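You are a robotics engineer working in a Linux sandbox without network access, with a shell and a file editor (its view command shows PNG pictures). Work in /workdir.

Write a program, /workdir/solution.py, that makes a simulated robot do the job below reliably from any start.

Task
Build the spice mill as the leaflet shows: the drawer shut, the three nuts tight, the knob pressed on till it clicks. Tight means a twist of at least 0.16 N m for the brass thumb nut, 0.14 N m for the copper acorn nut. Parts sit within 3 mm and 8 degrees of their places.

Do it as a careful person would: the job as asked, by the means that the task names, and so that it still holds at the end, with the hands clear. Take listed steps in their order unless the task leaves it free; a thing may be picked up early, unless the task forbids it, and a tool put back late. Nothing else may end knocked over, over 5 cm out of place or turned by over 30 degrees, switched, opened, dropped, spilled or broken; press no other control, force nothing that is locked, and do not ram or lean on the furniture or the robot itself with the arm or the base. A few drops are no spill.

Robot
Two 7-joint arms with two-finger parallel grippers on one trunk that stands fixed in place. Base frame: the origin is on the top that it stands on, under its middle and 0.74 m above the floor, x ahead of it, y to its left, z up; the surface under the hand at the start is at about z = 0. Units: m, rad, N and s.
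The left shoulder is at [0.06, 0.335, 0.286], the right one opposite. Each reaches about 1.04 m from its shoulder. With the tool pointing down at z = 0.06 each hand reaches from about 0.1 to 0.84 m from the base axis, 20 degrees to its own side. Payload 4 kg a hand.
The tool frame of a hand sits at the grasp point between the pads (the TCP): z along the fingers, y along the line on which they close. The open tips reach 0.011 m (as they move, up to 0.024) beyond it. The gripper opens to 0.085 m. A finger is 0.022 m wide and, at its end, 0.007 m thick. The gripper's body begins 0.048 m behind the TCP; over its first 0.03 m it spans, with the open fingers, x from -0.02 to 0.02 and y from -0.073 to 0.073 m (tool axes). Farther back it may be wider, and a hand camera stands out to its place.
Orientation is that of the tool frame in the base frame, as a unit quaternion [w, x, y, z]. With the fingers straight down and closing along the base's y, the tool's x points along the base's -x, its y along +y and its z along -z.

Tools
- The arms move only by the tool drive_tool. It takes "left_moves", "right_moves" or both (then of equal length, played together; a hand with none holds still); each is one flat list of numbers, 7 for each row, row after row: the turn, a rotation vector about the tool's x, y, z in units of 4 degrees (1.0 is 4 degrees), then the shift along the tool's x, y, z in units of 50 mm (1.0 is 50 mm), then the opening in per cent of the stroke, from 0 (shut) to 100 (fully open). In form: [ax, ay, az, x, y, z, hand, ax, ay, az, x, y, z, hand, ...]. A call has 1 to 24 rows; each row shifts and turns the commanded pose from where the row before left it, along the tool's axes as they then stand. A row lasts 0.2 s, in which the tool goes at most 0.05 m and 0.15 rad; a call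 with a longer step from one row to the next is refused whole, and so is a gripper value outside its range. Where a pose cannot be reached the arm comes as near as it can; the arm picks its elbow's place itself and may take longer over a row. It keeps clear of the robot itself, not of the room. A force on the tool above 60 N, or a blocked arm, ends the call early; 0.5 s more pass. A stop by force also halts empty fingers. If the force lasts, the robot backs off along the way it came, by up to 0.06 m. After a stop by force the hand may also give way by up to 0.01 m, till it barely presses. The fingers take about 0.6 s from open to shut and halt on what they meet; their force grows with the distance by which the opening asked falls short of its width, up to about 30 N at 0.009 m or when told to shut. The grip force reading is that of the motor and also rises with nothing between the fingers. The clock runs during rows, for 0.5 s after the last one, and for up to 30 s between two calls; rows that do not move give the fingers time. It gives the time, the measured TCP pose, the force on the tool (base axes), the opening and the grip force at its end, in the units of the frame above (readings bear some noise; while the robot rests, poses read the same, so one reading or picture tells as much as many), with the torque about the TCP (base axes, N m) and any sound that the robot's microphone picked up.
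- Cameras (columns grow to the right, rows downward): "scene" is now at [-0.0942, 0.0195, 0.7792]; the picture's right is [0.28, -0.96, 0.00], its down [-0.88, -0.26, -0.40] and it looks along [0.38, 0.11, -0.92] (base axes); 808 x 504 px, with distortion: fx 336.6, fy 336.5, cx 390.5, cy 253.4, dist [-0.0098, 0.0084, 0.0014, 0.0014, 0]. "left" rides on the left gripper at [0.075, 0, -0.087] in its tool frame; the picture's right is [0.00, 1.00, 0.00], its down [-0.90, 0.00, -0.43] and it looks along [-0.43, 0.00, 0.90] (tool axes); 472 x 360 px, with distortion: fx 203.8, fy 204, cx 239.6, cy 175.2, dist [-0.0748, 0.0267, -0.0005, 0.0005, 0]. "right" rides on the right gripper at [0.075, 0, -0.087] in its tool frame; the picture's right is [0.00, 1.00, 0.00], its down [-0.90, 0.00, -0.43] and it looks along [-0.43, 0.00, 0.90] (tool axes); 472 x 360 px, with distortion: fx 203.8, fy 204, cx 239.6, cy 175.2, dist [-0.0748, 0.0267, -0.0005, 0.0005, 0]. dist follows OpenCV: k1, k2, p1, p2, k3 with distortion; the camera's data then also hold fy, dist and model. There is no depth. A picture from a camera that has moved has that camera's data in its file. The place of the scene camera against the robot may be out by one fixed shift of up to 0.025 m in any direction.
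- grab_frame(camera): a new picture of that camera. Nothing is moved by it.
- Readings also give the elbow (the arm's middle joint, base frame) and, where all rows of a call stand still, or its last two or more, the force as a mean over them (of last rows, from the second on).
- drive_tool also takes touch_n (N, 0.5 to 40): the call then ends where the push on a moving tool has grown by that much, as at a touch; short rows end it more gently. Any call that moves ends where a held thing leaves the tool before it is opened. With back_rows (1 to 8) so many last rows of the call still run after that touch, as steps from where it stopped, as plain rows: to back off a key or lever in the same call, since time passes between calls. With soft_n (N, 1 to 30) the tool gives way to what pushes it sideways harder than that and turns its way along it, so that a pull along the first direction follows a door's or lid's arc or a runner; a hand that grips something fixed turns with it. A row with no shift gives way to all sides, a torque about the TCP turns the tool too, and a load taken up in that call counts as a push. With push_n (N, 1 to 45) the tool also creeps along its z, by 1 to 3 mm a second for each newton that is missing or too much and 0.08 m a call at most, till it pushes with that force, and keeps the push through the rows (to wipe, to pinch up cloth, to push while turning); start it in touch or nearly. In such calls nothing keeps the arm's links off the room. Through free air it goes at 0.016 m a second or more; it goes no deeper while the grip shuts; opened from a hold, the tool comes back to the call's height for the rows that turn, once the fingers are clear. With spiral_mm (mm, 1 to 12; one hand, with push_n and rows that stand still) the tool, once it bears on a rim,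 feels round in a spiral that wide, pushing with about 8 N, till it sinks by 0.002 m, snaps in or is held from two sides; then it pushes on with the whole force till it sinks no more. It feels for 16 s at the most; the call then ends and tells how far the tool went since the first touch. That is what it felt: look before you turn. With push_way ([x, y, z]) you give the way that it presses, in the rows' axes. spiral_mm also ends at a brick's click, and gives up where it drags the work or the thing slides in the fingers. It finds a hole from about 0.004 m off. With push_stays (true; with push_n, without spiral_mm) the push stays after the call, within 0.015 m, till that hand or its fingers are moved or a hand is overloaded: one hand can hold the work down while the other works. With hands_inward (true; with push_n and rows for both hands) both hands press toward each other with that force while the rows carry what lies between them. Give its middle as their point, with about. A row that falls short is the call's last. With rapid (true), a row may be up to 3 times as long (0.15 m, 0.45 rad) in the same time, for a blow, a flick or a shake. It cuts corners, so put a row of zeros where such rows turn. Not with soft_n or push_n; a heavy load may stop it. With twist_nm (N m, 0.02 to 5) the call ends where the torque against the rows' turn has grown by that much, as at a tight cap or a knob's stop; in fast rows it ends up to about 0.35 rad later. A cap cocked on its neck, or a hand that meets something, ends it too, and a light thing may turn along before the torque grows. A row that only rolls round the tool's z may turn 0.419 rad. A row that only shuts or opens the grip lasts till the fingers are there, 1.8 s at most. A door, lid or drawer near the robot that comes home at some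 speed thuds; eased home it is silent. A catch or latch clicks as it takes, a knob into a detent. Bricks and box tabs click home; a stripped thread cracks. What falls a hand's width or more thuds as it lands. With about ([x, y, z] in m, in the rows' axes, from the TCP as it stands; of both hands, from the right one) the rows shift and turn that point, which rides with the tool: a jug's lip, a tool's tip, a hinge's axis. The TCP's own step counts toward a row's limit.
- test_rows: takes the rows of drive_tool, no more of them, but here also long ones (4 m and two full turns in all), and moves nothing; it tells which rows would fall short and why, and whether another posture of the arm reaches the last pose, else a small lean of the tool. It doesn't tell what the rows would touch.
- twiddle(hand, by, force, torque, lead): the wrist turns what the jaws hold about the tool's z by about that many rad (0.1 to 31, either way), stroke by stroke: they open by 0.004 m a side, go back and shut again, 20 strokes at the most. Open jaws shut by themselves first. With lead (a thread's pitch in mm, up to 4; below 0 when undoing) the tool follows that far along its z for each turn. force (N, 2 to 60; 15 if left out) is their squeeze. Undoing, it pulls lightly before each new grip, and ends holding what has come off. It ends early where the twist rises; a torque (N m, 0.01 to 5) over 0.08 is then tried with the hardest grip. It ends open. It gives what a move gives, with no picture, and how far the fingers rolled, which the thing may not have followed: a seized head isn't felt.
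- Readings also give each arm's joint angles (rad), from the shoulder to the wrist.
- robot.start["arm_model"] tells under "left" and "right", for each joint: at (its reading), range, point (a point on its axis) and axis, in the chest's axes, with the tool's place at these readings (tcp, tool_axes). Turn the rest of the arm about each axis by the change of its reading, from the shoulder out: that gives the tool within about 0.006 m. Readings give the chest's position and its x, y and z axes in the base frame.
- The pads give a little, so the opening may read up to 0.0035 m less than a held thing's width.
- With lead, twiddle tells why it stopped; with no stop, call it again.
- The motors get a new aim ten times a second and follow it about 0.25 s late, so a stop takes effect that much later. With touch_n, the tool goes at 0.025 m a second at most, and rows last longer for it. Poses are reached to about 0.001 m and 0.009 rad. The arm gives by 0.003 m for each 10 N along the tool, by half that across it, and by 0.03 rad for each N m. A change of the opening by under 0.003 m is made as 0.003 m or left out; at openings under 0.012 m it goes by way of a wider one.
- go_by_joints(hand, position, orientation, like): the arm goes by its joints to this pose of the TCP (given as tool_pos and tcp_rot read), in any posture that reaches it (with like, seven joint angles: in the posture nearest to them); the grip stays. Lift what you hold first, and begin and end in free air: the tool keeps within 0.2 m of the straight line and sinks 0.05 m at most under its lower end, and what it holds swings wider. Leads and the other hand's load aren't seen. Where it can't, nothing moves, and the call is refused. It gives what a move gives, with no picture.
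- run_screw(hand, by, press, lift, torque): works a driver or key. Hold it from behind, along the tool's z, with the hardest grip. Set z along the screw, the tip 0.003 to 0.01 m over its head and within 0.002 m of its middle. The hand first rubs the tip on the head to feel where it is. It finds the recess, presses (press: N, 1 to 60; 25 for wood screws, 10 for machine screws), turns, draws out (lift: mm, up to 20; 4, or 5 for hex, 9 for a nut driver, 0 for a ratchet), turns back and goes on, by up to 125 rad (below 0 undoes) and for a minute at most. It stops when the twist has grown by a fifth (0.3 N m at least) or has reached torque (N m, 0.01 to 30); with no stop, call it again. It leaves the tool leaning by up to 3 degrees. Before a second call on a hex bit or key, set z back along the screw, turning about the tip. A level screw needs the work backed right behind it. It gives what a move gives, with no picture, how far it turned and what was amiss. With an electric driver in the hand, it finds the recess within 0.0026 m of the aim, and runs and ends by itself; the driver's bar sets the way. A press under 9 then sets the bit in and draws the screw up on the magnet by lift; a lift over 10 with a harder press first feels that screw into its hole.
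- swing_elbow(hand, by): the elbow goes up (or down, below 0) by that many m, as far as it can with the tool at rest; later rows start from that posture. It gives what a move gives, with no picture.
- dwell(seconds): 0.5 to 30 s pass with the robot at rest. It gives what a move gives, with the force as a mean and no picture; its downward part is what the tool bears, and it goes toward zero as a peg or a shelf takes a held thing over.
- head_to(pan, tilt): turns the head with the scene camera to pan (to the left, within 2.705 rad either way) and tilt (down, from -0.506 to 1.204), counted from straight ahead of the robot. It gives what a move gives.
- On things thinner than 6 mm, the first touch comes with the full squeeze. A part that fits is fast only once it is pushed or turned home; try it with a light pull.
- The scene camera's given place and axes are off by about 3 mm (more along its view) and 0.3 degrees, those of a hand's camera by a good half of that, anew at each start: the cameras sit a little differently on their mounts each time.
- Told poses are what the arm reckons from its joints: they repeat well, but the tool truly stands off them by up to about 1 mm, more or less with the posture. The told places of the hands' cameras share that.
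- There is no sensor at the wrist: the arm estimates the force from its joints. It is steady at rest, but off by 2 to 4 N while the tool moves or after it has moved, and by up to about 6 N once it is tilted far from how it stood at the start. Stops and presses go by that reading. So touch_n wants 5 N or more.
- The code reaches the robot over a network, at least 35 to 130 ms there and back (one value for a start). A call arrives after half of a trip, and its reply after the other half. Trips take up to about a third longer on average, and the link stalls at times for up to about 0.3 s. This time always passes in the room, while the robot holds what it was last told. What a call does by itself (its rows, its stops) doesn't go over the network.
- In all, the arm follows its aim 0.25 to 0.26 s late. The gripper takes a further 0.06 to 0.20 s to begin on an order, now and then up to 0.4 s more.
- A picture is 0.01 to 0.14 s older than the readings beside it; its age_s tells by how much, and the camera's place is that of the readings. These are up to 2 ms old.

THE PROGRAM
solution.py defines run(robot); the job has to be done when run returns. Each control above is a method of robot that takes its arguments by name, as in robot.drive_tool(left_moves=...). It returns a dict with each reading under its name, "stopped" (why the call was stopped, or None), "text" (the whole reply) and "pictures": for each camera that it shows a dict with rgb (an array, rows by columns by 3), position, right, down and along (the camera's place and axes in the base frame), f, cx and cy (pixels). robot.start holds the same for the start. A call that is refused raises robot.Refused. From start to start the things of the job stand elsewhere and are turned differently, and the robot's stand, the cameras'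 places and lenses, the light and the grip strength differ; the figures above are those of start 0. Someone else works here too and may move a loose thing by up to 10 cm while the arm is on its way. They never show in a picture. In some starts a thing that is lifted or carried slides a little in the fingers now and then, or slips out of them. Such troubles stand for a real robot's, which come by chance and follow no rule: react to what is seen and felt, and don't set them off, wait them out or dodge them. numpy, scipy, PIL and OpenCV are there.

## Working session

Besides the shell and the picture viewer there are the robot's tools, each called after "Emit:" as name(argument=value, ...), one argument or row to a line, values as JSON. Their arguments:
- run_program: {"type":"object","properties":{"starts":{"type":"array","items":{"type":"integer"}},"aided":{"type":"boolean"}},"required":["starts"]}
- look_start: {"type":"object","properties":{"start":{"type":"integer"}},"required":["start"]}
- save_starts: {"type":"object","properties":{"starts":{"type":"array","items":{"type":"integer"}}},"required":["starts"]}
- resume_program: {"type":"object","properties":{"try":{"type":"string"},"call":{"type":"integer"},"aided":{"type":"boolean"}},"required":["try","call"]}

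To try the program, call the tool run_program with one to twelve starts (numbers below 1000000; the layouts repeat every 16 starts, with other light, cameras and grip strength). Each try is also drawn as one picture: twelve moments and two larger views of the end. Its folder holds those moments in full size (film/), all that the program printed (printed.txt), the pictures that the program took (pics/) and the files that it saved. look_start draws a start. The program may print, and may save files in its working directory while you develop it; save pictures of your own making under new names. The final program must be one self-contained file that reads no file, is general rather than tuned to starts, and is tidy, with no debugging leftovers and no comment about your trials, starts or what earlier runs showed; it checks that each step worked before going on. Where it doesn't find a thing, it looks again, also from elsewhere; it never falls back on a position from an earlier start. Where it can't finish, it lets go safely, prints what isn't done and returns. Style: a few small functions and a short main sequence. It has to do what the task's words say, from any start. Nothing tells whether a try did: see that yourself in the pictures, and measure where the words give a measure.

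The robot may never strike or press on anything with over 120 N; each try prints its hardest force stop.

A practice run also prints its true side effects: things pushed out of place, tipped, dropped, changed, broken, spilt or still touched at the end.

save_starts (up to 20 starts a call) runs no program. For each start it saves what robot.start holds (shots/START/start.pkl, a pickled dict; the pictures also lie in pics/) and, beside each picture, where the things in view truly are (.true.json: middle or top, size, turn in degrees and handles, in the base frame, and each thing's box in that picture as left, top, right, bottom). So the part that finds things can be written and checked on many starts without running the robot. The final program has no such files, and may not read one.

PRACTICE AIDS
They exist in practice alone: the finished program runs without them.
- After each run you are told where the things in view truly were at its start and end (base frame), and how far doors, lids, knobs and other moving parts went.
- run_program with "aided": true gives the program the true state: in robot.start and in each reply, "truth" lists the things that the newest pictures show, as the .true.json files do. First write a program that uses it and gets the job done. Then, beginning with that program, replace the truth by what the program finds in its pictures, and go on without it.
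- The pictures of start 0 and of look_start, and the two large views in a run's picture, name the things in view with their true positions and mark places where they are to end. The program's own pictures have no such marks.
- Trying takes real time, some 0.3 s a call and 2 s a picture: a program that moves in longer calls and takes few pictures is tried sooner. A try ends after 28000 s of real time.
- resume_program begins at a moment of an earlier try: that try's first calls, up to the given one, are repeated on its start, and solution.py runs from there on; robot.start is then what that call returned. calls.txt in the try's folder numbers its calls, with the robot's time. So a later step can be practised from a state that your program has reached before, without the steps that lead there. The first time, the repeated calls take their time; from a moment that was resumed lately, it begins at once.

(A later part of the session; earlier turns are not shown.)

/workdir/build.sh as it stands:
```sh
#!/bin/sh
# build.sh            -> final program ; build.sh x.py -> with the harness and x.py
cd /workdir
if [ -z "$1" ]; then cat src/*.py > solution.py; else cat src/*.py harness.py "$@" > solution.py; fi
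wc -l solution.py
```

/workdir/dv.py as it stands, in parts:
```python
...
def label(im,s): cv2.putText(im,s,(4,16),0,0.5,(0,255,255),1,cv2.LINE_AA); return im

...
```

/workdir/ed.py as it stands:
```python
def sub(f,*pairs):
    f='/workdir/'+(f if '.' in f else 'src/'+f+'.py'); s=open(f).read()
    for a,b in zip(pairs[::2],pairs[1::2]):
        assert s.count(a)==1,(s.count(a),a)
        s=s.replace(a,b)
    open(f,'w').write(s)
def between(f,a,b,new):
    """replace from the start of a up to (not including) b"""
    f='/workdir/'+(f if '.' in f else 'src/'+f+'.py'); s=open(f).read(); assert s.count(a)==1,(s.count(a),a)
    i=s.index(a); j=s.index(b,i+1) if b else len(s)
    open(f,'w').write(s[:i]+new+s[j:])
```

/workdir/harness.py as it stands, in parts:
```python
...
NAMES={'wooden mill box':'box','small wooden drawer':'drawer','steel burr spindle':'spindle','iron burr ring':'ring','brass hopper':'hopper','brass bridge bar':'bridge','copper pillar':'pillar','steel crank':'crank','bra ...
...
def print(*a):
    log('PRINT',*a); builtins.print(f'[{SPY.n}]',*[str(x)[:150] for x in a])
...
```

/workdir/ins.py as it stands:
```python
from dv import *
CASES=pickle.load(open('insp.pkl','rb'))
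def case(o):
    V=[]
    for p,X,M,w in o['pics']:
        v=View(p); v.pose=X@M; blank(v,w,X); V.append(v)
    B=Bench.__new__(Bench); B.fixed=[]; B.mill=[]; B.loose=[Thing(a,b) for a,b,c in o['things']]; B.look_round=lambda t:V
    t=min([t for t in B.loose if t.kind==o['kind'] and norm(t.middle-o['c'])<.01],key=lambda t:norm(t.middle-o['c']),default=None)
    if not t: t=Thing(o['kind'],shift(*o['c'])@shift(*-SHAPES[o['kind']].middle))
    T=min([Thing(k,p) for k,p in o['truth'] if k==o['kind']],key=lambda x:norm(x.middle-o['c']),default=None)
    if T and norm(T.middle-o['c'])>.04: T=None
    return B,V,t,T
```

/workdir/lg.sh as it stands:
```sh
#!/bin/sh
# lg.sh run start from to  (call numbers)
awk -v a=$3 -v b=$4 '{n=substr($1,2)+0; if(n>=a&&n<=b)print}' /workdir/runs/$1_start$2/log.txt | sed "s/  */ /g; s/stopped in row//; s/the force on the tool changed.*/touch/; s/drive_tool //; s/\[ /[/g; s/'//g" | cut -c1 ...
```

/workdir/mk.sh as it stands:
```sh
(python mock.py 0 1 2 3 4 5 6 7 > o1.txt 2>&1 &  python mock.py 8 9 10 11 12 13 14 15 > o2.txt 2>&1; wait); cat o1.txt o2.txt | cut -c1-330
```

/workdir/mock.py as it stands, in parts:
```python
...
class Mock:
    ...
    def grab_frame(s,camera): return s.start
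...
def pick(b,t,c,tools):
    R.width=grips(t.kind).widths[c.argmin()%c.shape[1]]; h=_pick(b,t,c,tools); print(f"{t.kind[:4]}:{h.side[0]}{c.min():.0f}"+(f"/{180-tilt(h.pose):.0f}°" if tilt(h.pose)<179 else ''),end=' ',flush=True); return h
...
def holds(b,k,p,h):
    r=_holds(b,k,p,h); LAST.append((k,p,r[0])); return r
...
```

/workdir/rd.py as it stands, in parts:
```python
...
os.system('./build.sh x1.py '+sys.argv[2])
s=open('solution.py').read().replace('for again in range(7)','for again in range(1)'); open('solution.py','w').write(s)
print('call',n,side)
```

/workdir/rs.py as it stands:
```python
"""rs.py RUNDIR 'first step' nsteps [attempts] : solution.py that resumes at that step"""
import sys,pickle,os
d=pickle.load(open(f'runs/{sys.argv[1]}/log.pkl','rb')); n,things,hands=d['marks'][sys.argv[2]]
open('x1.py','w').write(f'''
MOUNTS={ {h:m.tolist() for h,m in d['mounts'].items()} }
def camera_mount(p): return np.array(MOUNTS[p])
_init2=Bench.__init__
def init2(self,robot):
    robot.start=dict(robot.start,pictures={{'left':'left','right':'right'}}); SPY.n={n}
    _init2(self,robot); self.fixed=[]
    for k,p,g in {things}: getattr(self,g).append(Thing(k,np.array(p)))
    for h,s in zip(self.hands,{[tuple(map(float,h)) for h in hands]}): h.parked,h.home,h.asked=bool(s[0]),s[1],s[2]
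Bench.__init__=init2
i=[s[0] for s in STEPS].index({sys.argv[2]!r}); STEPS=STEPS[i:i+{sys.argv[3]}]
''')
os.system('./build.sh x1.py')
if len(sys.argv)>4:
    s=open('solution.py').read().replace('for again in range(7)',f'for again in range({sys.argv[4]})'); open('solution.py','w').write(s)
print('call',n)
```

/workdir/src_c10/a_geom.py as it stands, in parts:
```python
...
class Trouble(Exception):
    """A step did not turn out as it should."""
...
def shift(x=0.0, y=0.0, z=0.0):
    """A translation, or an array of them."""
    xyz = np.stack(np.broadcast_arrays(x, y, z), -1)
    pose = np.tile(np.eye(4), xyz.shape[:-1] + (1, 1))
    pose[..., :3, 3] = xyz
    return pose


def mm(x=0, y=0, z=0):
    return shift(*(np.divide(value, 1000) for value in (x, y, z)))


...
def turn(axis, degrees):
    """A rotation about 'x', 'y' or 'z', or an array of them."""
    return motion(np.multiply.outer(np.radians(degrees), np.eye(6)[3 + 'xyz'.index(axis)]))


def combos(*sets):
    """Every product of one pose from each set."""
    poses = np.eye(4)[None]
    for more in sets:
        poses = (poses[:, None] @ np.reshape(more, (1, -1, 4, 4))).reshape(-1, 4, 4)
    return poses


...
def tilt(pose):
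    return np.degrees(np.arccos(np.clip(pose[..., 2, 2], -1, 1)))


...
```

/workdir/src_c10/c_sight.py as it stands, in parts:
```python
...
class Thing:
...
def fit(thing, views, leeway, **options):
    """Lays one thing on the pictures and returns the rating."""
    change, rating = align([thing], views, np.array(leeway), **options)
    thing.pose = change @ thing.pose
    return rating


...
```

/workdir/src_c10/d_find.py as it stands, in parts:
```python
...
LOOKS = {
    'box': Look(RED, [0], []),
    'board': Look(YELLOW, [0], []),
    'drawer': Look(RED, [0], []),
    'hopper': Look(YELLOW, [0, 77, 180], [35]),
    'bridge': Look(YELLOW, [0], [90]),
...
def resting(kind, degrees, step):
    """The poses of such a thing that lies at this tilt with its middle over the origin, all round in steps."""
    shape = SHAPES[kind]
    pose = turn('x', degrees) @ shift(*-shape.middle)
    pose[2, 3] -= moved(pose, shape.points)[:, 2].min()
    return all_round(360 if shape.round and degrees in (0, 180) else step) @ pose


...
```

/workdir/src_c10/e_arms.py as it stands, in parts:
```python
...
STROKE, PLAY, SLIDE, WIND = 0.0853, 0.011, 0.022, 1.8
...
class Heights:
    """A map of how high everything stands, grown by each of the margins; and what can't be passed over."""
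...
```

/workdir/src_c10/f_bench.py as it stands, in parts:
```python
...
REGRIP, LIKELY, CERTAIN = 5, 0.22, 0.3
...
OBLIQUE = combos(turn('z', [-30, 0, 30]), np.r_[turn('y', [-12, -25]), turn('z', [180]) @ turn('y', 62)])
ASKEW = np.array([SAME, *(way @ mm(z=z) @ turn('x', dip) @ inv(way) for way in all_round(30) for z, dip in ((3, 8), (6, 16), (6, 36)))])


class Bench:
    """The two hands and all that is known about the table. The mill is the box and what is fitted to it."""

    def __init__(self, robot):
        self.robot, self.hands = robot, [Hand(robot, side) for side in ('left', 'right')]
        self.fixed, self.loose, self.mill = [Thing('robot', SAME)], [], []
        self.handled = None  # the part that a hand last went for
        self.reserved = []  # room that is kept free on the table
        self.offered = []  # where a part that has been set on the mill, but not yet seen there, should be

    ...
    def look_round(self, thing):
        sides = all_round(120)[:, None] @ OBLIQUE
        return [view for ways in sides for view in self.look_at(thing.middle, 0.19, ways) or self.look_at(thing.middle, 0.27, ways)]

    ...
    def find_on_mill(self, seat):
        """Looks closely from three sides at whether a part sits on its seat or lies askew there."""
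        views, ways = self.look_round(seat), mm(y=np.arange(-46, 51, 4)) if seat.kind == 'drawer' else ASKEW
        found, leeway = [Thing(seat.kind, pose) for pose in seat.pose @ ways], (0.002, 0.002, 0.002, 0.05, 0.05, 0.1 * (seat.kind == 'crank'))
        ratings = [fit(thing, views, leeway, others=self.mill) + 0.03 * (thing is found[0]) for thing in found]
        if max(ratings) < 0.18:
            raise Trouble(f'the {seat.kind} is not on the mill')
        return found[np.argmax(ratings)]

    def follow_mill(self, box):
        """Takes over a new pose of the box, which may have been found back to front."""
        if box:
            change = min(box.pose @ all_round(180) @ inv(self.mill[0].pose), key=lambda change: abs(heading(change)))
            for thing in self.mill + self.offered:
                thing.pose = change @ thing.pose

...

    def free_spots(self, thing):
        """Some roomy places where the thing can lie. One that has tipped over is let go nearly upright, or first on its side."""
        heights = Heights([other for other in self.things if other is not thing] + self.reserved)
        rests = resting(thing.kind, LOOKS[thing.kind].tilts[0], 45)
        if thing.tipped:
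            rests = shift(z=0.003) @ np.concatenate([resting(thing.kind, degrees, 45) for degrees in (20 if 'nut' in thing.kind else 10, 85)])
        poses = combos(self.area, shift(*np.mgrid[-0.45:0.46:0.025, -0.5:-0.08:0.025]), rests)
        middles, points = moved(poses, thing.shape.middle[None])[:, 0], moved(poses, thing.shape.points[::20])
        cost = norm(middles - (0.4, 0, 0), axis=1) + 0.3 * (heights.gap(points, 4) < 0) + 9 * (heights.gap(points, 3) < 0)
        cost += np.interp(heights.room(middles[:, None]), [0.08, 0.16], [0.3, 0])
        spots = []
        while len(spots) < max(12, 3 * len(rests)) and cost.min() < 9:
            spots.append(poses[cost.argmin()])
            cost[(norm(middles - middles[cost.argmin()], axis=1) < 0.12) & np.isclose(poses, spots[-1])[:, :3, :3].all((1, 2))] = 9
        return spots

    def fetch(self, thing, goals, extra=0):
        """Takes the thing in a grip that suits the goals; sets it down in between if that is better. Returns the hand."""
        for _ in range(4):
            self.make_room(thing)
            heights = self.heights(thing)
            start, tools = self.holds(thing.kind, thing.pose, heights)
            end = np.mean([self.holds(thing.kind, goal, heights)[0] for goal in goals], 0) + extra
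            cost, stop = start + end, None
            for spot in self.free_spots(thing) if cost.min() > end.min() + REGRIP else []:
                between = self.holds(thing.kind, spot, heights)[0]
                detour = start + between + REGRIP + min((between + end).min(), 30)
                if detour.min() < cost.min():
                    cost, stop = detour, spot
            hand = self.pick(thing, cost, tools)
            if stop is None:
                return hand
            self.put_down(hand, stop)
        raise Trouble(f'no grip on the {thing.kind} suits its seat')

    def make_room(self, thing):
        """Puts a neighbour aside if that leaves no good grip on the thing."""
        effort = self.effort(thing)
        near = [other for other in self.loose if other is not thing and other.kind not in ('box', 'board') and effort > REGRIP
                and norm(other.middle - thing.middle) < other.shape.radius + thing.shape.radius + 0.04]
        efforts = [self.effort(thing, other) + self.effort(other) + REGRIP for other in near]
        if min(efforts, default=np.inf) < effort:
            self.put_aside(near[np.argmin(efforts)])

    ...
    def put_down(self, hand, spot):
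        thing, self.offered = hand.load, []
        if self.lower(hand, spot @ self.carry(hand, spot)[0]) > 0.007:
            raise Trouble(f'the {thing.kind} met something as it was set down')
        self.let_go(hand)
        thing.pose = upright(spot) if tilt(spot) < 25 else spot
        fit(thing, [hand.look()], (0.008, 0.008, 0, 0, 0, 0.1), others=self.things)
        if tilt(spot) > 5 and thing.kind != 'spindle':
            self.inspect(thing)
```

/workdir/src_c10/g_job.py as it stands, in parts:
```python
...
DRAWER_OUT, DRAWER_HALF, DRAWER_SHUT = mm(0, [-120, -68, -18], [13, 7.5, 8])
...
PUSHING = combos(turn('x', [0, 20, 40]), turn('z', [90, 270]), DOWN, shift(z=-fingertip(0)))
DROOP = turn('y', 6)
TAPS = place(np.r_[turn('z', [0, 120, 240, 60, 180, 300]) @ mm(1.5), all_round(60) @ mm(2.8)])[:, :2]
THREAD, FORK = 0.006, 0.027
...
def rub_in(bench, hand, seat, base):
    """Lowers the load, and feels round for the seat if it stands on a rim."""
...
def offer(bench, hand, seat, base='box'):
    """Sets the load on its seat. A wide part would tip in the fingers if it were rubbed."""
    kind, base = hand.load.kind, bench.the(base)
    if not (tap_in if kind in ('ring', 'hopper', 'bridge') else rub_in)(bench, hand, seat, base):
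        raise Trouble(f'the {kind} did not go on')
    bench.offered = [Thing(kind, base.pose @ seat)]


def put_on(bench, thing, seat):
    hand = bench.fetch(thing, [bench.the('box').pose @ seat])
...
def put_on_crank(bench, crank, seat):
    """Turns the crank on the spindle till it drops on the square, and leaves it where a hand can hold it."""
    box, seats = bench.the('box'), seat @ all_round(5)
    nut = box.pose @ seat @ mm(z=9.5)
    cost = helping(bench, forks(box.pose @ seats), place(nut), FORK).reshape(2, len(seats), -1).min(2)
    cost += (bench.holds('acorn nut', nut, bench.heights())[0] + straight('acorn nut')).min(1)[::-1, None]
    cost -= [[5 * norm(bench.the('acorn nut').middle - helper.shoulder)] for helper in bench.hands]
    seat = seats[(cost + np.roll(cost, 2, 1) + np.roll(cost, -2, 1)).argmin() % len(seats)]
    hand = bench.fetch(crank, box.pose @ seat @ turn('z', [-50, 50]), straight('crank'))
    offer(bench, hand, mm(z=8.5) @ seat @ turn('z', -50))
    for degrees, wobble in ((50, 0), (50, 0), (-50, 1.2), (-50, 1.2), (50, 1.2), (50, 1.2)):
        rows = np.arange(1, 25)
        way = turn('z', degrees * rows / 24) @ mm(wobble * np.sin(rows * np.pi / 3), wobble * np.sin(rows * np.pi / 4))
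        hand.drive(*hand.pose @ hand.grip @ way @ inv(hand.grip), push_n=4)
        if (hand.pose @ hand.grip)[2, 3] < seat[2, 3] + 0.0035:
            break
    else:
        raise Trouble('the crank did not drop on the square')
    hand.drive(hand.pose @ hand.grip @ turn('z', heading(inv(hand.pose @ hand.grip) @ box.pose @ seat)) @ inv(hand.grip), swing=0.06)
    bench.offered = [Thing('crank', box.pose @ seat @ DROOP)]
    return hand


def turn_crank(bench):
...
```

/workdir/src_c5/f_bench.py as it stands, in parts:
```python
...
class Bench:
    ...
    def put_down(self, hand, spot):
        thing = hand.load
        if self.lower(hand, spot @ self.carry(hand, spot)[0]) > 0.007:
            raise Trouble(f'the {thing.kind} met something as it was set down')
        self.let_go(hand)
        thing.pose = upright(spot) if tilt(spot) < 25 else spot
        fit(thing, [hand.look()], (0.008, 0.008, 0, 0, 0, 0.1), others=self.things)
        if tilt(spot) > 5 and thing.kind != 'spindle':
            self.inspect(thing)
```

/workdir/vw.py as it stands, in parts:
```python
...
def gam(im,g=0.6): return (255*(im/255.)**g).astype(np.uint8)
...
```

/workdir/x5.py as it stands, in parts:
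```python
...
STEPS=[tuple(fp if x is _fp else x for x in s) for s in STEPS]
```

```bash
cd /workdir && python - <<'E'
from ed import *
between('f_bench','    def free_spots(','        poses = combos(self.area, shift(*np.mgrid[-0.45','''    def free_spots(self, thing, righted=False):
        """Some roomy places where the thing can lie. One that has tipped over is righted by letting it go nearly upright, or on its side."""
        heights = Heights([other for other in self.things if other is not thing] + self.reserved)
        rests = resting(thing.kind, min(LOOKS[thing.kind].tilts, key=lambda degrees: thing.tipped * abs(degrees - tilt(thing.pose))), 45)
        if thing.tipped and righted:
            rests = shift(z=0.003) @ np.concatenate([resting(thing.kind, degrees, 45) for degrees in (20 if 'nut' in thing.kind else 10, 85)])
''')
between('f_bench','    def fetch(','    def make_room(','''    def route(self, thing, start, end, heights):
        """What each grip costs on the best way from start to end, and the spot where that way first sets the thing down, if any."""
        ways = [(end, None)]
        for righted, enough, unknown in ((True, end.min() + REGRIP, 30), (False, 99, np.inf)):
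            onward = np.min([cost for cost, _ in ways], 0)
            for spot in self.free_spots(thing, righted) if (start + onward).min() > enough else []:
                between = self.holds(thing.kind, spot, heights)[0]
                ways.append((between + REGRIP + min((between + onward).min(), unknown), spot))
        return min(((start + cost, spot) for cost, spot in ways), key=lambda way: way[0].min())

    def fetch(self, thing, goals, extra=0):
        """Takes the thing in a grip that suits the goals; sets it down in between if that is better. Returns the hand."""
        for _ in range(5):
            self.make_room(thing)
            heights = self.heights(thing)
            start, tools = self.holds(thing.kind, thing.pose, heights)
            end = np.mean([self.holds(thing.kind, goal, heights)[0] for goal in goals], 0) + extra
            cost, stop = self.route(thing, start, end, heights)
            hand = self.pick(thing, cost, tools)
            if stop is None:
                return hand
            self.put_down(hand, stop)
        raise Trouble(f'no grip on the {thing.kind} suits its seat')

''')
between('f_bench','''        views, ways = self.look_round(seat), mm(y''','    def follow_mill','''        views, leeway = self.look_round(seat), (0.002, 0.002, 0.002, 0.05, 0.05, 0.1 * (seat.kind == 'crank'))
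        found = [Thing(seat.kind, pose) for pose in seat.pose @ PART_WAY.get(seat.kind, ASKEW)]
        ratings = [fit(thing, views, leeway, others=self.mill) for thing in found]
        if max(ratings) < 0.19:
            raise Trouble(f'the {seat.kind} is not on the mill')
        return found[0 if ratings[0] > max(ratings) - 0.03 else np.argmax(ratings)]

''')
sub('f_bench','''(6, 16), (6, 36)))])
''','''(6, 16), (6, 36)))])
DROOP = turn('y', 6)
PART_WAY = {'drawer': mm(y=np.arange(-46, 51, 4)),
            'crank': np.r_[ASKEW, combos(inv(DROOP), turn('z', np.arange(-60, 61, 15)), mm(z=[0, 9]) @ turn('y', [6, 14]))]}
''',"        thing, self.offered = hand.load, []\n","        thing = hand.load\n",
"# where a part that has been set on the mill, but not yet seen there, should be","# the seat of a part that has been brought to the mill, but not yet seen there")
sub('g_job',"DROOP = turn('y', 6)\n","",
"""    if not (tap_in if kind in ('ring', 'hopper', 'bridge') else rub_in)(bench, hand, seat, base):
        raise Trouble(f'the {kind} did not go on')
    bench.offered = [Thing(kind, base.pose @ seat)]
""","""    try:
        if not (tap_in if kind in ('ring', 'hopper', 'bridge') else rub_in)(bench, hand, seat, base):
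            raise Trouble(f'the {kind} did not go on')
    finally:  # a part that slips out of the fingers may land on its seat, too
        bench.offered = [Thing(kind, base.pose @ seat)]
""","""    offer(bench, hand, mm(z=8.5) @ seat @ turn('z', -50))
""","""    bench.offered = [Thing('crank', box.pose @ seat @ DROOP)]
    if not rub_in(bench, hand, mm(z=8.5) @ seat @ turn('z', -50), box):
        raise Trouble('the crank did not go on')
""","""swing=0.06)
    bench.offered = [Thing('crank', box.pose @ seat @ DROOP)]
""","""swing=0.06)
""","for again in range(7)","for again in range(9)")
E
sed -i 's/range(7)/range(9)/g' rs.py rd.py; grep -n "range(7)" mock.py harness.py; grep -n "drive_tool\|grab" runs/051_start111/calls.txt | head -0; ls runs/051_start111/pics/*.png | sed 's/.*\///' | sort -n | tr '\n' ' ' | sed 's/.png//g; s/_left/l/g; s/_right/r/g' | cut -c1-900; awk '$4=="grab_frame"{printf "%s:%d ",$1,$2}' runs/051_start111/calls.txt | cut -c1-1100
```

```text
000l 000r 000_scene 003_scene 015l 020l 024l 031l 037l 042l 047l 052l 057l 062l 067l 073l 079l 095r 104r 121l 125l 136l 145l 161r 165r 177r 186r 203l 207l 230l 234l 240l 246l 252l 256l 260l 265l 271l 291r 309l 314l 319l 323l 328l 334l 339l 343l 352l 361l 375r 379r 394r 404r 422r 431r 446l 450l 456l 462l 467l 471l 476l 480l 484l 498r 505r 522l 526l 530l 535l 541l 555r 559r 586l 590l 594l 598l 603l 608l 612l 616l 622l 627l 631l 635l 641l 645l 649l 654l 661l 665l 669l 674l 679l 694r 698r 711r 721r 742r 752r 764r 771r 788r 797r 805r 817r 823r 841l 845l 857l 860l 867l 872l 876l 887l 896l 902l 906l 918l 925l 938r 942r 966l 970l 975l 981l 986l 990l 994l 998l 1004l 1009l 1016l 1021l 1025l 1030l 1034l 1047l 1056l 1070r 1074r 1084r 1091r 1106l 1110l 1118l 1135l 1140l 1220l 1225l 1233l 1250l 1254l 1357r 1361r 1375r 1388r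 1395r 1399r 1409r 1434r 1441r 1517r 1529r 1540r 1561l 1565l 1574l 1583l 1596r 
3:2 11:35 15:41 19:45 24:55 29:65 33:70 37:76 41:82 45:116 49:122 53:128 58:140 63:151 77:175 84:186 99:214 103:217 113:229 121:236 135:257 139:261 150:274 159:284 174:307 178:311 199:348 203:354 208:365 214:380 219:390 223:396 227:402 231:408 236:442 255:472 272:497 277:509 281:515 285:521 290:533 295:544 300:552 304:555 312:567 321:577 334:598 338:601 353:618 363:628 380:656 389:664 403:690 407:696 412:707 418:722 423:733 427:739 431:744 435:751 439:780 452:801 459:812 475:842 479:848 483:854 488:866 493:877 507:901 511:904 537:945 541:950 545:954 549:959 554:968 558:974 562:979 566:986 572:1003 577:1014 581:1018 585:1024 590:1033 594:1070 598:1077 602:1084 609:1104 613:1110 617:1116 622:1127 627:1139 641:1163 645:1166 658:1182 668:1194 688:1232 698:1252 709:1276 716:1282 733:1305 742:1318 750:1328 761:1345 767:1351 785:1380 789:1383 801:1398 803:1403 810:1411 815:1419 819:1422 830:1441 839:1454 845:1466 849:1469 860:1486 867:1498 880:1522 884:1525 907:1561 911:1567 916:1578 922:1593 927:1603 931:1610 935:1615 939:1621 944:1644 949:1656 956:1672 961:1681 965:1685 970:1722 974:1725 
```

```bash
cd /workdir && python - <<'E'
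from dv import *
P='203_left 207_left 230_left 375_right 379_right 394_right 404_right 422_right 431_right 555_right 559_right 586_left'.split()
ims=[label(cv2.resize(gam(cv2.imread(f'runs/051_start111/pics/{p}.png'),0.75),(354,270)),p) for p in P]
cv2.imwrite('v/a.png',np.vstack([np.hstack(ims[i:i+4]) for i in(0,4,8)]))
E
(sh mk.sh > mk.out 2>&1 &)
```

```text
(no output)
```

View /workdir/v/a.png

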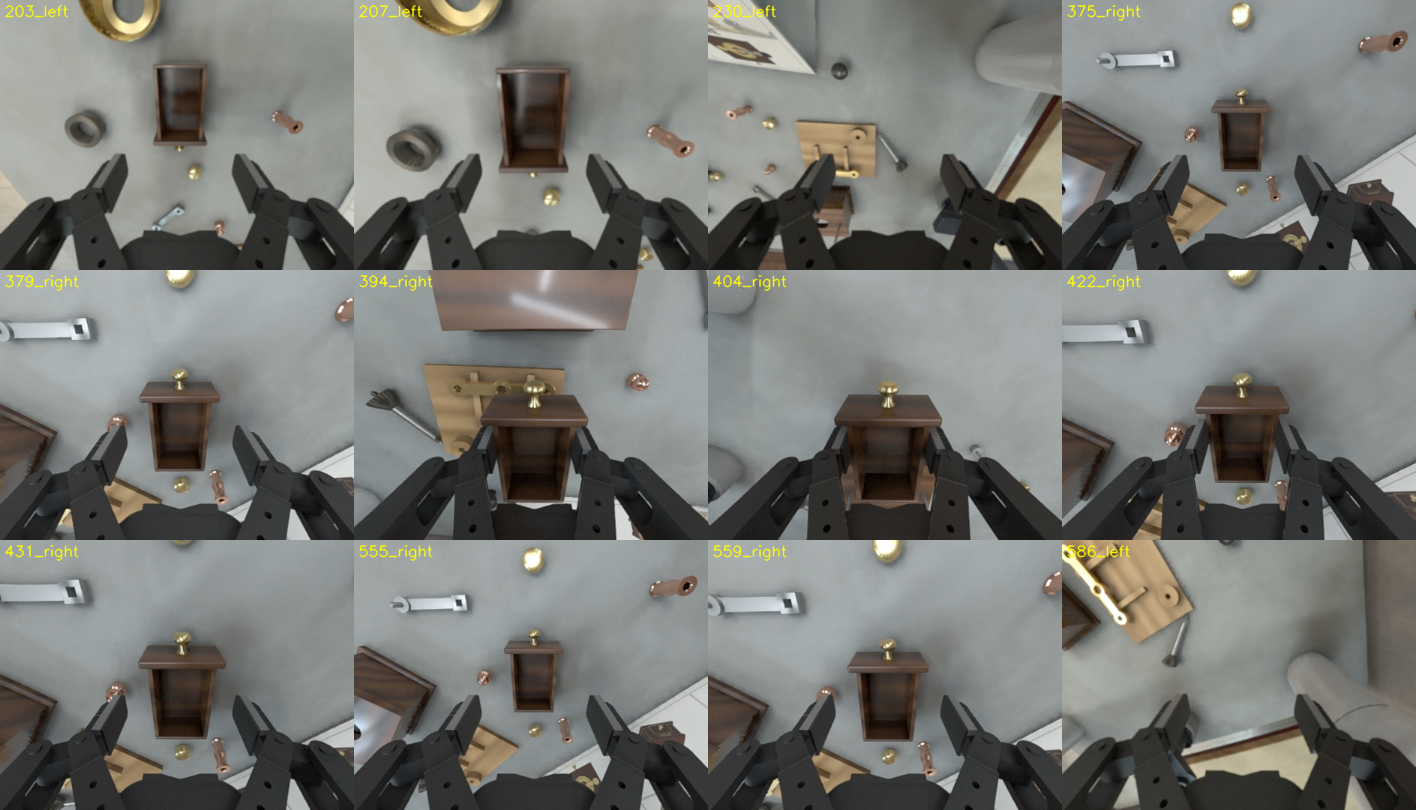

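```bash
cd /workdir && sed -n '388,403p' runs/051_start111/calls.txt | tr '\n' ';'; echo; sed -n '697,710p' runs/051_start111/calls.txt | tr '\n' ';'; echo; grep -h "touch_n': 10" runs/050*/log.txt runs/052*/log.txt | cut -c1-150 | head; sleep 330; cat mk.out | cut -c1-60,150-330
```

```text
388 664.5 s drive_tool;389 664.5 s grab_frame;390 665.4 s drive_tool;391 667.1 s drive_tool;392 668.7 s drive_tool;393 670.3 s drive_tool;394 671.9 s drive_tool;395 672.9 s drive_tool;396 673.6 s drive_tool;397 675.9 s go_by_joints;398 678.9 s go_by_joints;399 679.7 s drive_tool;400 685.1 s drive_tool;401 689.3 s drive_tool;402 690.1 s drive_tool;403 690.2 s grab_frame;
697 1252.1 s drive_tool;698 1252.2 s grab_frame;699 1264.2 s drive_tool;700 1265.0 s drive_tool;701 1265.9 s swing_elbow;702 1267.7 s drive_tool;703 1269.3 s drive_tool;704 1270.9 s drive_tool;705 1272.5 s drive_tool;706 1274.1 s drive_tool;707 1275.0 s swing_elbow;708 1275.9 s drive_tool;709 1276.0 s grab_frame;710 1276.8 s drive_tool;
0 15: box:r0 draw:r7/15° draw:l1 spin:l16/9° spin:l7/37° rinacor:r8 acor:l3 knob:r0 sim 1524 cpu 44
1 15: hopp:l0 box:l0 draw:r2 spin:l6/25° ring:l7/30° hopp:l3 sim 1424 cpu 37
2 15: box:r0 draw:l2 spin:l17/16° spin:r7/37° ring:r7/30° ho2 cpu 38
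3 15: spin:r4/6° ring:r0 brid:l0 box:r0 draw:r1 spin:r7/37° nob:l0 sim 1538 cpu 43
4 15: spin:r4/21° acor:r0 box:l0 draw:r1 spin:r10/54° ring:r sim 1434 cpu 40
5 15: box:r0 draw:l2 spin:l18/8° spin:r7/37° ring:l7/30° hop cpu 41
6 15: spin:r3/2° brid:r1 box:l0 draw:l1 spin:r9/54° ring:r7/cpu 38
7 15: spin:l3/7° brid:r0 cran:r0 box:r0 draw:l1 spin:l11/17°1433 cpu 41
8 15: box:r2/15° draw:l8/15° draw:r1 spin:r8/22° ring:l7/30° 32
9 15: thum:r0 box:r0 draw:l1 spin:r11/23° ring:r7/30° hopp:ru 35
10 15: hopp:r0 draw:l2 spin:l7/52° ring:l7/30° hopp:r3 pill:3
11 15: draw:r1 spin:r7/35° ring:r5/30° hopp:r2/15° pill:r3 p399 cpu 38
12 15: spin:l3/6° thum:r0 box:l0 draw:r7/15° draw:r1 spin:r8:l8 acor:r3 knob:l0 sim 1597 cpu 42
13 15: draw:r0 box:r0 draw:r1 spin:r7/30° ring:l7/30° hopp:lu 36
14 15: spin:r4/30° box:r0 draw:r2 spin:r7/37° ring:l7/30° ho knob:r0 sim 1442 cpu 46
15 15: cran:l0 box:r0 draw:l2 spin:r10/54° ring:l7/30° hopp:0 sim 1551 cpu 33
```

```bash
cd /workdir && cat > solution.py <<'E'
def run(robot):
    print('\n'.join(l for l in robot.start['text'].split('\n') if not l.startswith(('left','chest','head'))))
E
```

```text
(no output)
```

Emit:
resume_program(
  try="051_start111",
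  call=392,
)

```text
start 111: the program ran to its end; ended at 669 s after 0 calls; force stops 0; side effects: none; picture: runs/053_start111/film.png
truly, at the start (base frame, m): wooden mill box middle [0.618, -0.014, 0.064], turned -174.0 degrees; small wooden drawer middle [0.725, 0.139, 0.02], turned -87.0 degrees; steel burr spindle middle [0.197, -0.087, 0.01], turned 47.0 degrees; iron burr ring middle [0.691, 0.271, 0.011], turned 65.0 degrees; brass hopper middle [0.836, 0.198, 0.019], turned -69.0 degrees; brass bridge bar middle [0.315, -0.003, 0.022], turned -168.0 degrees; copper pillar middle [0.719, -0.001, 0.02], turned 89.0 degrees; copper pillar middle [0.514, -0.103, 0.02], turned -135.0 degrees; steel crank middle [0.415, 0.098, 0.012], turned 99.0 degrees; brass thumb nut middle [0.466, -0.084, 0.008], turned -41.0 degrees; brass thumb nut middle [0.619, 0.111, 0.008], turned 106.0 degrees; copper acorn nut middle [0.474, 0.045, 0.012], turned -144.0 degrees; black crank knob middle [0.329, -0.227, 0.016], turned -102.0 degrees; leaflet middle [0.596, -0.28, 0.133], turned -173.0 degrees; wooden parts board middle [0.313, -0.052, 0.011], turned -168.0 degrees
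truly, at the end (base frame, m): wooden mill box middle [0.32, 0.117, 0.064], turned -165.0 degrees; small wooden drawer middle [0.538, 0.011, 0.02], turned 142.0 degrees; steel burr spindle middle [0.197, -0.087, 0.01], turned 47.0 degrees; iron burr ring middle [0.691, 0.271, 0.011], turned 65.0 degrees; brass hopper middle [0.836, 0.198, 0.019], turned -69.0 degrees; brass bridge bar middle [0.315, -0.003, 0.022], turned -168.0 degrees; copper pillar middle [0.719, -0.001, 0.02], turned 89.0 degrees; copper pillar middle [0.514, -0.103, 0.02], turned -135.0 degrees; steel crank middle [0.494, 0.156, 0.012], turned 142.0 degrees; brass thumb nut middle [0.466, -0.084, 0.008], turned -41.0 degrees; brass thumb nut middle [0.617, 0.112, 0.008], turned 105.0 degrees; copper acorn nut middle [0.474, 0.045, 0.012], turned -144.0 degrees; black crank knob middle [0.329, -0.227, 0.016], turned -102.0 degrees; leaflet middle [0.596, -0.28, 0.133], turned -173.0 degrees; wooden parts board middle [0.313, -0.052, 0.011], turned -168.0 degrees
time: 668.7
right_tool_pos: [0.5036, -0.0836, 0.2208]
right_tcp_rot: [0.006, 0.952, 0.307, -0.014]
right_ft_force: [-1.5, 1.5, -1.1]
right_torque: [-0.24, -0.3, -0.16]
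right_opening: 0.0848
right_grasp_force: 0.0
right_joint angles: [0.506, 0.559, -0.002, 1.377, 0.007, 1.236, 0.115]
right_elbow: [0.2579, -0.2258, 0.6431]
right joints allow a turn about the tool's z of: [4.014, -3.665]
```

```bash
cd /workdir && sed -n '362,380p' runs/051_start111/calls.txt | sed 's/ s drive_tool//' | tr '\n' ';'
```

```text
362 628.5;363 628.6 s grab_frame;364 634.2;365 635.2;366 636.0;367 636.8;368 637.6;369 640.4;370 641.6;371 645.2;372 646.4;373 647.3 s swing_elbow;374 649.1;375 650.0 s swing_elbow;376 651.8;377 653.8;378 655.2;379 656.2;380 656.3 s grab_frame;
```

Emit:
resume_program(
  try="051_start111",
  call=369,
)

```text
start 111: the program ran to its end; ended at 640 s after 0 calls; force stops 0; side effects: ml drawer is still touched; picture: runs/054_start111/film.png
truly, at the start (base frame, m): wooden mill box middle [0.618, -0.014, 0.064], turned -174.0 degrees; small wooden drawer middle [0.725, 0.139, 0.02], turned -87.0 degrees; steel burr spindle middle [0.197, -0.087, 0.01], turned 47.0 degrees; iron burr ring middle [0.691, 0.271, 0.011], turned 65.0 degrees; brass hopper middle [0.836, 0.198, 0.019], turned -69.0 degrees; brass bridge bar middle [0.315, -0.003, 0.022], turned -168.0 degrees; copper pillar middle [0.719, -0.001, 0.02], turned 89.0 degrees; copper pillar middle [0.514, -0.103, 0.02], turned -135.0 degrees; steel crank middle [0.415, 0.098, 0.012], turned 99.0 degrees; brass thumb nut middle [0.466, -0.084, 0.008], turned -41.0 degrees; brass thumb nut middle [0.619, 0.111, 0.008], turned 106.0 degrees; copper acorn nut middle [0.474, 0.045, 0.012], turned -144.0 degrees; black crank knob middle [0.329, -0.227, 0.016], turned -102.0 degrees; leaflet middle [0.596, -0.28, 0.133], turned -173.0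 degrees; wooden parts board middle [0.313, -0.052, 0.011], turned -168.0 degrees
truly, at the end (base frame, m): wooden mill box middle [0.32, 0.117, 0.064], turned -165.0 degrees; small wooden drawer middle [0.29, 0.226, 0.02], turned -165.0 degrees; steel burr spindle middle [0.197, -0.087, 0.01], turned 47.0 degrees; iron burr ring middle [0.691, 0.271, 0.011], turned 65.0 degrees; brass hopper middle [0.836, 0.198, 0.019], turned -69.0 degrees; brass bridge bar middle [0.315, -0.003, 0.022], turned -168.0 degrees; copper pillar middle [0.719, -0.001, 0.02], turned 89.0 degrees; copper pillar middle [0.514, -0.103, 0.02], turned -135.0 degrees; steel crank middle [0.494, 0.156, 0.012], turned 142.0 degrees; brass thumb nut middle [0.466, -0.084, 0.008], turned -41.0 degrees; brass thumb nut middle [0.617, 0.112, 0.008], turned 105.0 degrees; copper acorn nut middle [0.474, 0.045, 0.012], turned -144.0 degrees; black crank knob middle [0.329, -0.227, 0.016], turned -102.0 degrees; wooden parts board middle [0.313, -0.052, 0.011], turned -168.0 degrees
time: 640.4
right_tool_pos: [0.2862, 0.2371, 0.0453]
right_tcp_rot: [-0.006, 0.607, 0.794, 0.007]
right_ft_force: [0.5, 0.2, 0.1]
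right_torque: [-0.03, 0.03, -0.11]
right_opening: 0.056
right_grasp_force: 39.9
right_joint angles: [1.077, 0.974, -0.227, 1.194, 0.218, 0.981, 0.511]
right_elbow: [0.2289, -0.0268, 0.5241]
right joints allow a turn about the tool's z of: [4.189, -2.967]
stopped in row 11 (right hand): the force on the tool changed by as much as was asked; the commanded pose now lies on the row's line, as far along as the tool got
```

```bash
cd /workdir && cat > x6.py <<'E'
def prep(bench):
    T={NAMES.get(x['name']):x for x in bench.robot.grab_frame(camera='scene')['truth']}['box']
    b=shift(*T['centre'][:2])@turn('z',T['yaw'])
    bench.mill=[Thing('box',b),Thing('drawer',b@DRAWER_SHUT)]+[Thing(s[3],b@s[4]) for s in ALL[4:10]]
    bench.offered=[Thing('thumb nut',b@mm(50,0,127))]; bench.handled=bench.offered[0]
    for h in bench.hands: h.asked=STROKE
ALL=STEPS; STEPS=[ALL[0],('prep',prep),ALL[1],*ALL[10:12]]
E
./build.sh x6.py; tail -3 runs/051_start113/calls.txt; awk '$4=="grab_frame" && $1>480 && $1<600{printf "%s:%d ",$1,$2}' runs/051_start113/calls.txt
```

```text
1781 solution.py
2174 4387.2 s drive_tool
2175 4388.0 s drive_tool
2176 4390.4 s go_by_joints
483:956 488:964 492:967 500:976 509:989 514:997 518:1001 526:1010 533:1021 538:1027 542:1030 554:1043 561:1055 566:1063 570:1066 590:1096 594:1103 599:1112 
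```

Emit:
resume_program(
  try="051_start113",
  call=589,
  aided=true,
)

```text
start 113: the program crashed; ended at 1097 s after 0 calls; force stops 0; side effects: none; picture: runs/055_start113/film.png
truly, at the start (base frame, m): wooden mill box middle [0.439, -0.025, 0.064], turned 11.0 degrees; small wooden drawer middle [0.188, -0.008, 0.02], turned -169.0 degrees; steel burr spindle middle [0.251, -0.255, 0.018], turned -72.0 degrees; iron burr ring middle [0.204, 0.158, 0.011], turned -70.0 degrees; brass hopper middle [0.493, 0.146, 0.019], turned 122.0 degrees; brass bridge bar middle [0.405, -0.278, 0.022], turned -87.0 degrees; copper pillar middle [0.296, 0.017, 0.02], turned 94.0 degrees; copper pillar middle [0.336, -0.064, 0.02], turned -116.0 degrees; steel crank middle [0.523, -0.188, 0.012], turned 109.0 degrees; brass thumb nut middle [0.322, 0.118, 0.008], turned 54.0 degrees; brass thumb nut middle [0.234, -0.232, 0.008], turned 16.0 degrees; black crank knob middle [0.327, -0.158, 0.016], turned 106.0 degrees; leaflet middle [0.664, -0.086, 0.133], turned -88.0 degrees; wooden parts board middle [0.454, -0.289, 0.011], turned -87.0 degrees
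truly, at the end (base frame, m): wooden mill box middle [0.462, -0.042, 0.064], turned -149.0 degrees; small wooden drawer middle [0.453, -0.028, 0.028], turned -149.0 degrees; steel burr spindle middle [0.462, -0.042, 0.102], turned -74.0 degrees; iron burr ring middle [0.462, -0.043, 0.071], turned -102.0 degrees; brass hopper middle [0.462, -0.043, 0.094], turned 90.0 degrees; brass bridge bar middle [0.462, -0.043, 0.117], turned -149.0 degrees; copper pillar middle [0.506, -0.017, 0.092], turned 65.0 degrees; copper pillar middle [0.419, -0.069, 0.092], turned -134.0 degrees; steel crank middle [0.523, -0.188, 0.012], turned 109.0 degrees; brass thumb nut middle [0.42, -0.068, 0.134], turned 16.0 degrees; brass thumb nut middle [0.234, -0.232, 0.008], turned 16.0 degrees; copper acorn nut middle [0.144, -0.481, 0.012], turned -83.0 degrees; black crank knob middle [0.327, -0.158, 0.016], turned 106.0 degrees; wooden parts board middle [0.454, -0.289, 0.011], turned -87.0 degrees
[0] CRASH _
    self.mount = camera_mount(robot.start['pictures'][side])
                              ~~~~~~~~~~~~~~~~~~~~~~~^^^^^^
KeyError: 'left'

Traceback (most recent call last):
  File "solution.py", line 1774, in run
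    pickle.dump(dict(start=SPY.start,pics=SPY.pics,marks=SPY.marks,mounts={h.side:h.mount for h in SPY.bench.hands}),open('log.pkl','wb'))
                                                                                                   ^^^^^^^^^^^^^^^
AttributeError: 'NoneType' object has no attribute 'hands'
```

```bash
cd /workdir && ./lg.sh 055 113 0 9999 150 | grep -v "joints\|true nut\|twiddle\|see_mill\|touch$\|drift" | head -30; python rs.py 052_start111 'second thumb nut on' 1
```

```text
[0 1097s p-1] Traceback (most recent call last):
 File "solution.py", line 1770, in run
 try: _run(SPY)
 ~~~~^^^^^
 File "solution.py", line 1679, in run
 bench = Bench(robot)
 File "solution.py", line 1759, in init
 def init(self,robot): _init(self,robot); SPY.bench=self
 ~~~~~^^^^^^^^^^^^
 File "solution.py", line 850, in __init__
 self.robot, self.hands = robot, [Hand(robot, side) for side in (left, right)]
 ~~~~^^^^^^^^^^^^^
 File "solution.py", line 660, in __init__
 self.mount = camera_mount(robot.start[pictures][side])
 ~~~~~~~~~~~~~~~~~~~~~~~^^^^^^
KeyError: left

[0 1097s p-1] PRINT CRASH _
 self.mount = camera_mount(robot.start[pictures][side])
 ~~~~~~~~~~~~~~~~~~~~~~~^^^^^^
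KeyError: left

[0 1097s p-1] END cpu 1.01500739
1785 solution.py
call 841
```

Emit:
resume_program(
  try="052_start111",
  call=841,
  aided=true,
)

```text
start 111: the program ran to its end; ended at 2131 s after 333 calls; force stops 0; side effects: none; picture: runs/056_start111/film.png
truly, at the start (base frame, m): wooden mill box middle [0.618, -0.014, 0.064], turned -174.0 degrees; small wooden drawer middle [0.725, 0.139, 0.02], turned -87.0 degrees; steel burr spindle middle [0.197, -0.087, 0.01], turned 47.0 degrees; iron burr ring middle [0.691, 0.271, 0.011], turned 65.0 degrees; brass hopper middle [0.836, 0.198, 0.019], turned -69.0 degrees; brass bridge bar middle [0.315, -0.003, 0.022], turned -168.0 degrees; copper pillar middle [0.719, -0.001, 0.02], turned 89.0 degrees; copper pillar middle [0.514, -0.103, 0.02], turned -135.0 degrees; steel crank middle [0.415, 0.098, 0.012], turned 99.0 degrees; brass thumb nut middle [0.466, -0.084, 0.008], turned -41.0 degrees; brass thumb nut middle [0.619, 0.111, 0.008], turned 106.0 degrees; copper acorn nut middle [0.474, 0.045, 0.012], turned -144.0 degrees; black crank knob middle [0.329, -0.227, 0.016], turned -102.0 degrees; leaflet middle [0.596, -0.28, 0.133], turned -173.0 degrees; wooden parts board middle [0.313, -0.052, 0.011], turned -168.0 degrees
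truly, at the end (base frame, m): wooden mill box middle [0.292, 0.119, 0.064], turned 180.0 degrees; steel burr spindle middle [0.292, 0.118, 0.102], turned -175.0 degrees; iron burr ring middle [0.292, 0.119, 0.071], turned 116.0 degrees; brass hopper middle [0.291, 0.119, 0.094], turned 136.0 degrees; brass bridge bar middle [0.292, 0.118, 0.117], turned 0.0 degrees; copper pillar middle [0.342, 0.118, 0.092], turned -115.0 degrees; copper pillar middle [0.243, 0.119, 0.092], turned -157.0 degrees; steel crank middle [0.537, 0.212, 0.012], turned -173.0 degrees; brass thumb nut middle [0.342, 0.118, 0.133], turned 160.0 degrees; brass thumb nut middle [0.242, 0.119, 0.128], turned 152.0 degrees; copper acorn nut middle [0.475, 0.043, 0.012], turned -150.0 degrees; black crank knob middle [0.329, -0.227, 0.016], turned -102.0 degrees
[903] second thumb nut on: the thumb nut slipped out of the fingers
[1059] second thumb nut on: the fingers lost the nut
```

```bash
cd /workdir && ./lg.sh 056 111 0 9999 150 | grep -v "joints\|true nut\|twiddle\|see_mill\|touch$\|drift" | head -50
```

```text
[841 1495s p-1] STEP second thumb nut on
[846 1514s p0] pick thumb nut 0.29 moved [0.1 -0.1 0. ] 0.3 err [-0.6 -0.4 -0.2] tilt 180.0/180
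[850 1517s p1] pick thumb nut 0.29 moved [-0.1 -0.1 0. ] 0.2 err [-0.7 -0.5 -0.2] tilt 180.0/180
[854 1523s p1] pick thumb nut left cost 60.8 tilt 30 w 0.0227 F 40.0 [0.3998 0.0455 0.0454]
[859 1531s p2] see_load thumb nut = err [-0.9 -0.1 0.9] tilt 179.6/179
[862 1534s p2] lower left -0.2 tilt 30
[866 1538s p3] put_down thumb nut 0.42 moved [-0.1 0. 0. ] 0.0 err [-0.4 -0.3 -0.4] tilt 180.0/180
[879 1560s p6] inspect thumb nut tilt 180 r 0.57 err [0.3 -0.3 -0.2] tilt 180.0/180
[879 1560s p6] put_down [0.5017 0.3076 0.0152]
[890 1592s p7] pick thumb nut 0.42 moved [0.4 0.1 0. ] 1.2 err [0.7 -0.2 -0.2] tilt 180.0/180
[894 1595s p8] pick thumb nut 0.40 moved [-1.2 -0.1 0. ] 0.7 err [-0.6 -0.3 -0.2] tilt 180.0/180
[900 1602s p8] pick thumb nut right cost 45.1 tilt 60 w 0.0227 F 39.6 [0.4883 0.3092 0.0403]
[903 1609s p8] right {} [0.508, 0.0035, 0.0758] [0.1, 1.3, 1.0] 0.0  6 (right hand): the held thing left the tool; the commanded pose is now the measu
[903 1609s p8] PRINT second thumb nut on: the thumb nut slipped out of the fingers
[949 1697s p16] survey leaflet 0.52 moved [-0.2 0.4 0. ] 0.1 
[959 1726s p18] inspect knob tilt 0 r 0.58 err [0.1 -0.5 -0.2]
[974 1754s p21] inspect thumb nut tilt 180 r 0.67 err [-0.3 0.1 -0.1] tilt 180.0/180
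[974 1754s p21] survey 14
[982 1783s p21] WALL right 0.102 [0.065, 1.089, -0.585, 1.127, -0.466, 1.051, 1.539] [0.5616, 0.0934, 0.1499]
[983 1784s p21] WALL right 0.089 [0.037, 1.271, -0.707, 1.086, -0.48, 0.904, 1.862] [0.5875, 0.1292, 0.1033]
[986 1787s p22] pick thumb nut 0.44 moved [-0.5 0.6 0. ] 0.1 err [-0.8 0.7 -0.1] tilt 180.0/180
[990 1790s p23] pick thumb nut 0.44 moved [0.1 -1. 0. ] 2.0 err [-0.7 -0.3 -0.1] tilt 180.0/180
[995 1796s p23] pick thumb nut right cost 45.2 tilt 60 w 0.0227 F 39.5 [0.586 0.1289 0.0412]
[1000 1807s p24] see_load thumb nut = err [0.2 -1.2 0.5] tilt 85.0/85
[1005 1812s p24] lower left -1.1 tilt 35
[1009 1816s p25] put_down thumb nut 0.23 moved [9.1 -10.8 0. ] 1.5 err [7.7 -8.4 4.6] tilt 85.0/62
[1023 1840s p28] inspect thumb nut tilt 0 r 0.38 err [-0.3 -0.4 -2.9] tilt 0.0/62
[1023 1840s p28] put_down [0.4965 -0.0503 0.0139]
[1034 1862s p29] pick thumb nut 0.33 moved [0.6 -0.8 0. ] 0.0 err [0.3 -1.1 -2.9] tilt 0.0/62
[1038 1865s p30] pick thumb nut 0.29 moved [-1. 1.5 0. ] 0.0 err [-0.7 0.3 -2.9] tilt 0.0/62
[1042 1869s p30] pick thumb nut left cost 2.5 tilt 0 w 0.023 F 39.7 [0.4912 -0.0477 0.0492]
[1046 1875s p31] see_load thumb nut = err [-1.2 0.3 -39.5] tilt 2.5/62
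[1049 1880s p31] lower left -1.5 tilt 2
[1059 1898s p31] PRINT second thumb nut on: the fingers lost the nut
[1104 1986s p39] survey leaflet 0.47 moved [0.1 -0.2 0. ] 0.1 
[1113 2008s p41] inspect thumb nut tilt 61 r 0.51 err [-0.3 -1. 0.1] tilt 61.5/62
[1113 2008s p41] survey 14
[1137 2064s p44] pick thumb nut 0.49 moved [0. 0.5 0. ] 0.6 err [-0.3 -0.5 0.1] tilt 61.5/62
[1141 2068s p45] pick thumb nut 0.49 moved [0.3 0.6 0. ] 0.2 err [-0. 0.1 0.1] tilt 61.5/62
[1145 2073s p45] pick thumb nut right cost 7.8 tilt 61 w 0.0224 F 39.0 [0.4332 0.0898 0.0404]
[1151 2082s p46] see_load thumb nut = err [-0.1 0.2 0.1] tilt 0.3/3
[1154 2085s p46] lower left -0.2 tilt 0
[1167 2119s p47] fit_part thumb nut 0.44 moved [-0.1 0.3 -1. ] 0.0 err [-0.6 0.8 0.6]
[1174 2131s p47] END cpu 71.934362312
```

```bash
cd /workdir && cat t47.py; cat t48.py | head -40
```

```text
"""replay all inspections"""
from ins import *
from multiprocessing import Pool
def one(o):
    B,V,t,T=case(o); t0=time.time(); a=tilt(t.pose); rt=B.inspect(t)
    if T: e=1000*norm(t.middle-T.middle); dt=abs(tilt(t.pose)-tilt(T.pose))
    return rt,not T or e>2.5 or min(dt,abs(180-dt) if t.kind=='pillar' else 99)>8,f"{o['name']} {t.kind} n{len(V)} {rt:.2f} shown {t.shown(V,B.things):.0f}/{t.shown(V,[]):.0f} "+(f'err {e:.1f} tilt {a:.0f}>{tilt(t.pose):.0f}/{tilt(T.pose):.0f}' if T else f'no truth {t.middle.round(2)}')+f' {time.time()-t0:.0f}s'
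R=Pool(2).map(one,[o for o in CASES if o['kind'] in sys.argv[1:] or len(sys.argv)<2],1)
print(len(R),np.sort([r[0] for r in R if not r[1]])[:30].round(2)); print(*[r[2] for r in R if r[1] and r[0]>.15 or not r[1] and r[0]<0.25],sep='\n')
"""collect inspections into insp.pkl (views, things, truth)"""
from dv import *
import re
out=[]
for r in sorted(sum([glob.glob(f'runs/{a}*/log.pkl') for a in sys.argv[1:]],[])):
    log=open(r[:-3]+'txt').read()
    if ' inspect ' not in log or 'start63' in r: continue
    d=pickle.load(open(r,'rb')); P=d['pics']
    if not P[-1]['truth']: continue
    for m in re.finditer(r'p(\d+)\]   inspect (\w+(?: nut)?) tilt',log):
        i,kind=int(m[1]),m[2]; Q=[p for p in P[i-2:i+1] if 'look_round' in p['why']]
        if not Q: continue
        X=[rpose(p['read'],p['cam']) for p in Q]; C=[place(x@d['mounts'][p['cam']]@shift(z=.19)) for x,p in zip(X,Q)]
        keep=[k for k in range(len(Q)) if norm(C[k]-C[-1])<.01]; Q=[Q[k] for k in keep]; X=[X[k] for k in keep]
        pics=[({k:p[k] for k in('rgb','right','down','along','position','f','fy','cx','cy','dist')},x,d['mounts'][p['cam']],p['read'][p['cam']+'_opening']) for p,x in zip(Q,X)]
        out.append(dict(name=f'{r[5:-8]} p{i}',kind=kind,pics=pics,things=Q[0]['things'],c=C[-1],truth=[(t.kind,t.pose) for t in truths(Q)]))
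pickle.dump(out,open('insp.pkl','wb')); print(len(out),Counter(o['kind'] for o in out),Counter(len(o['pics']) for o in out))
```

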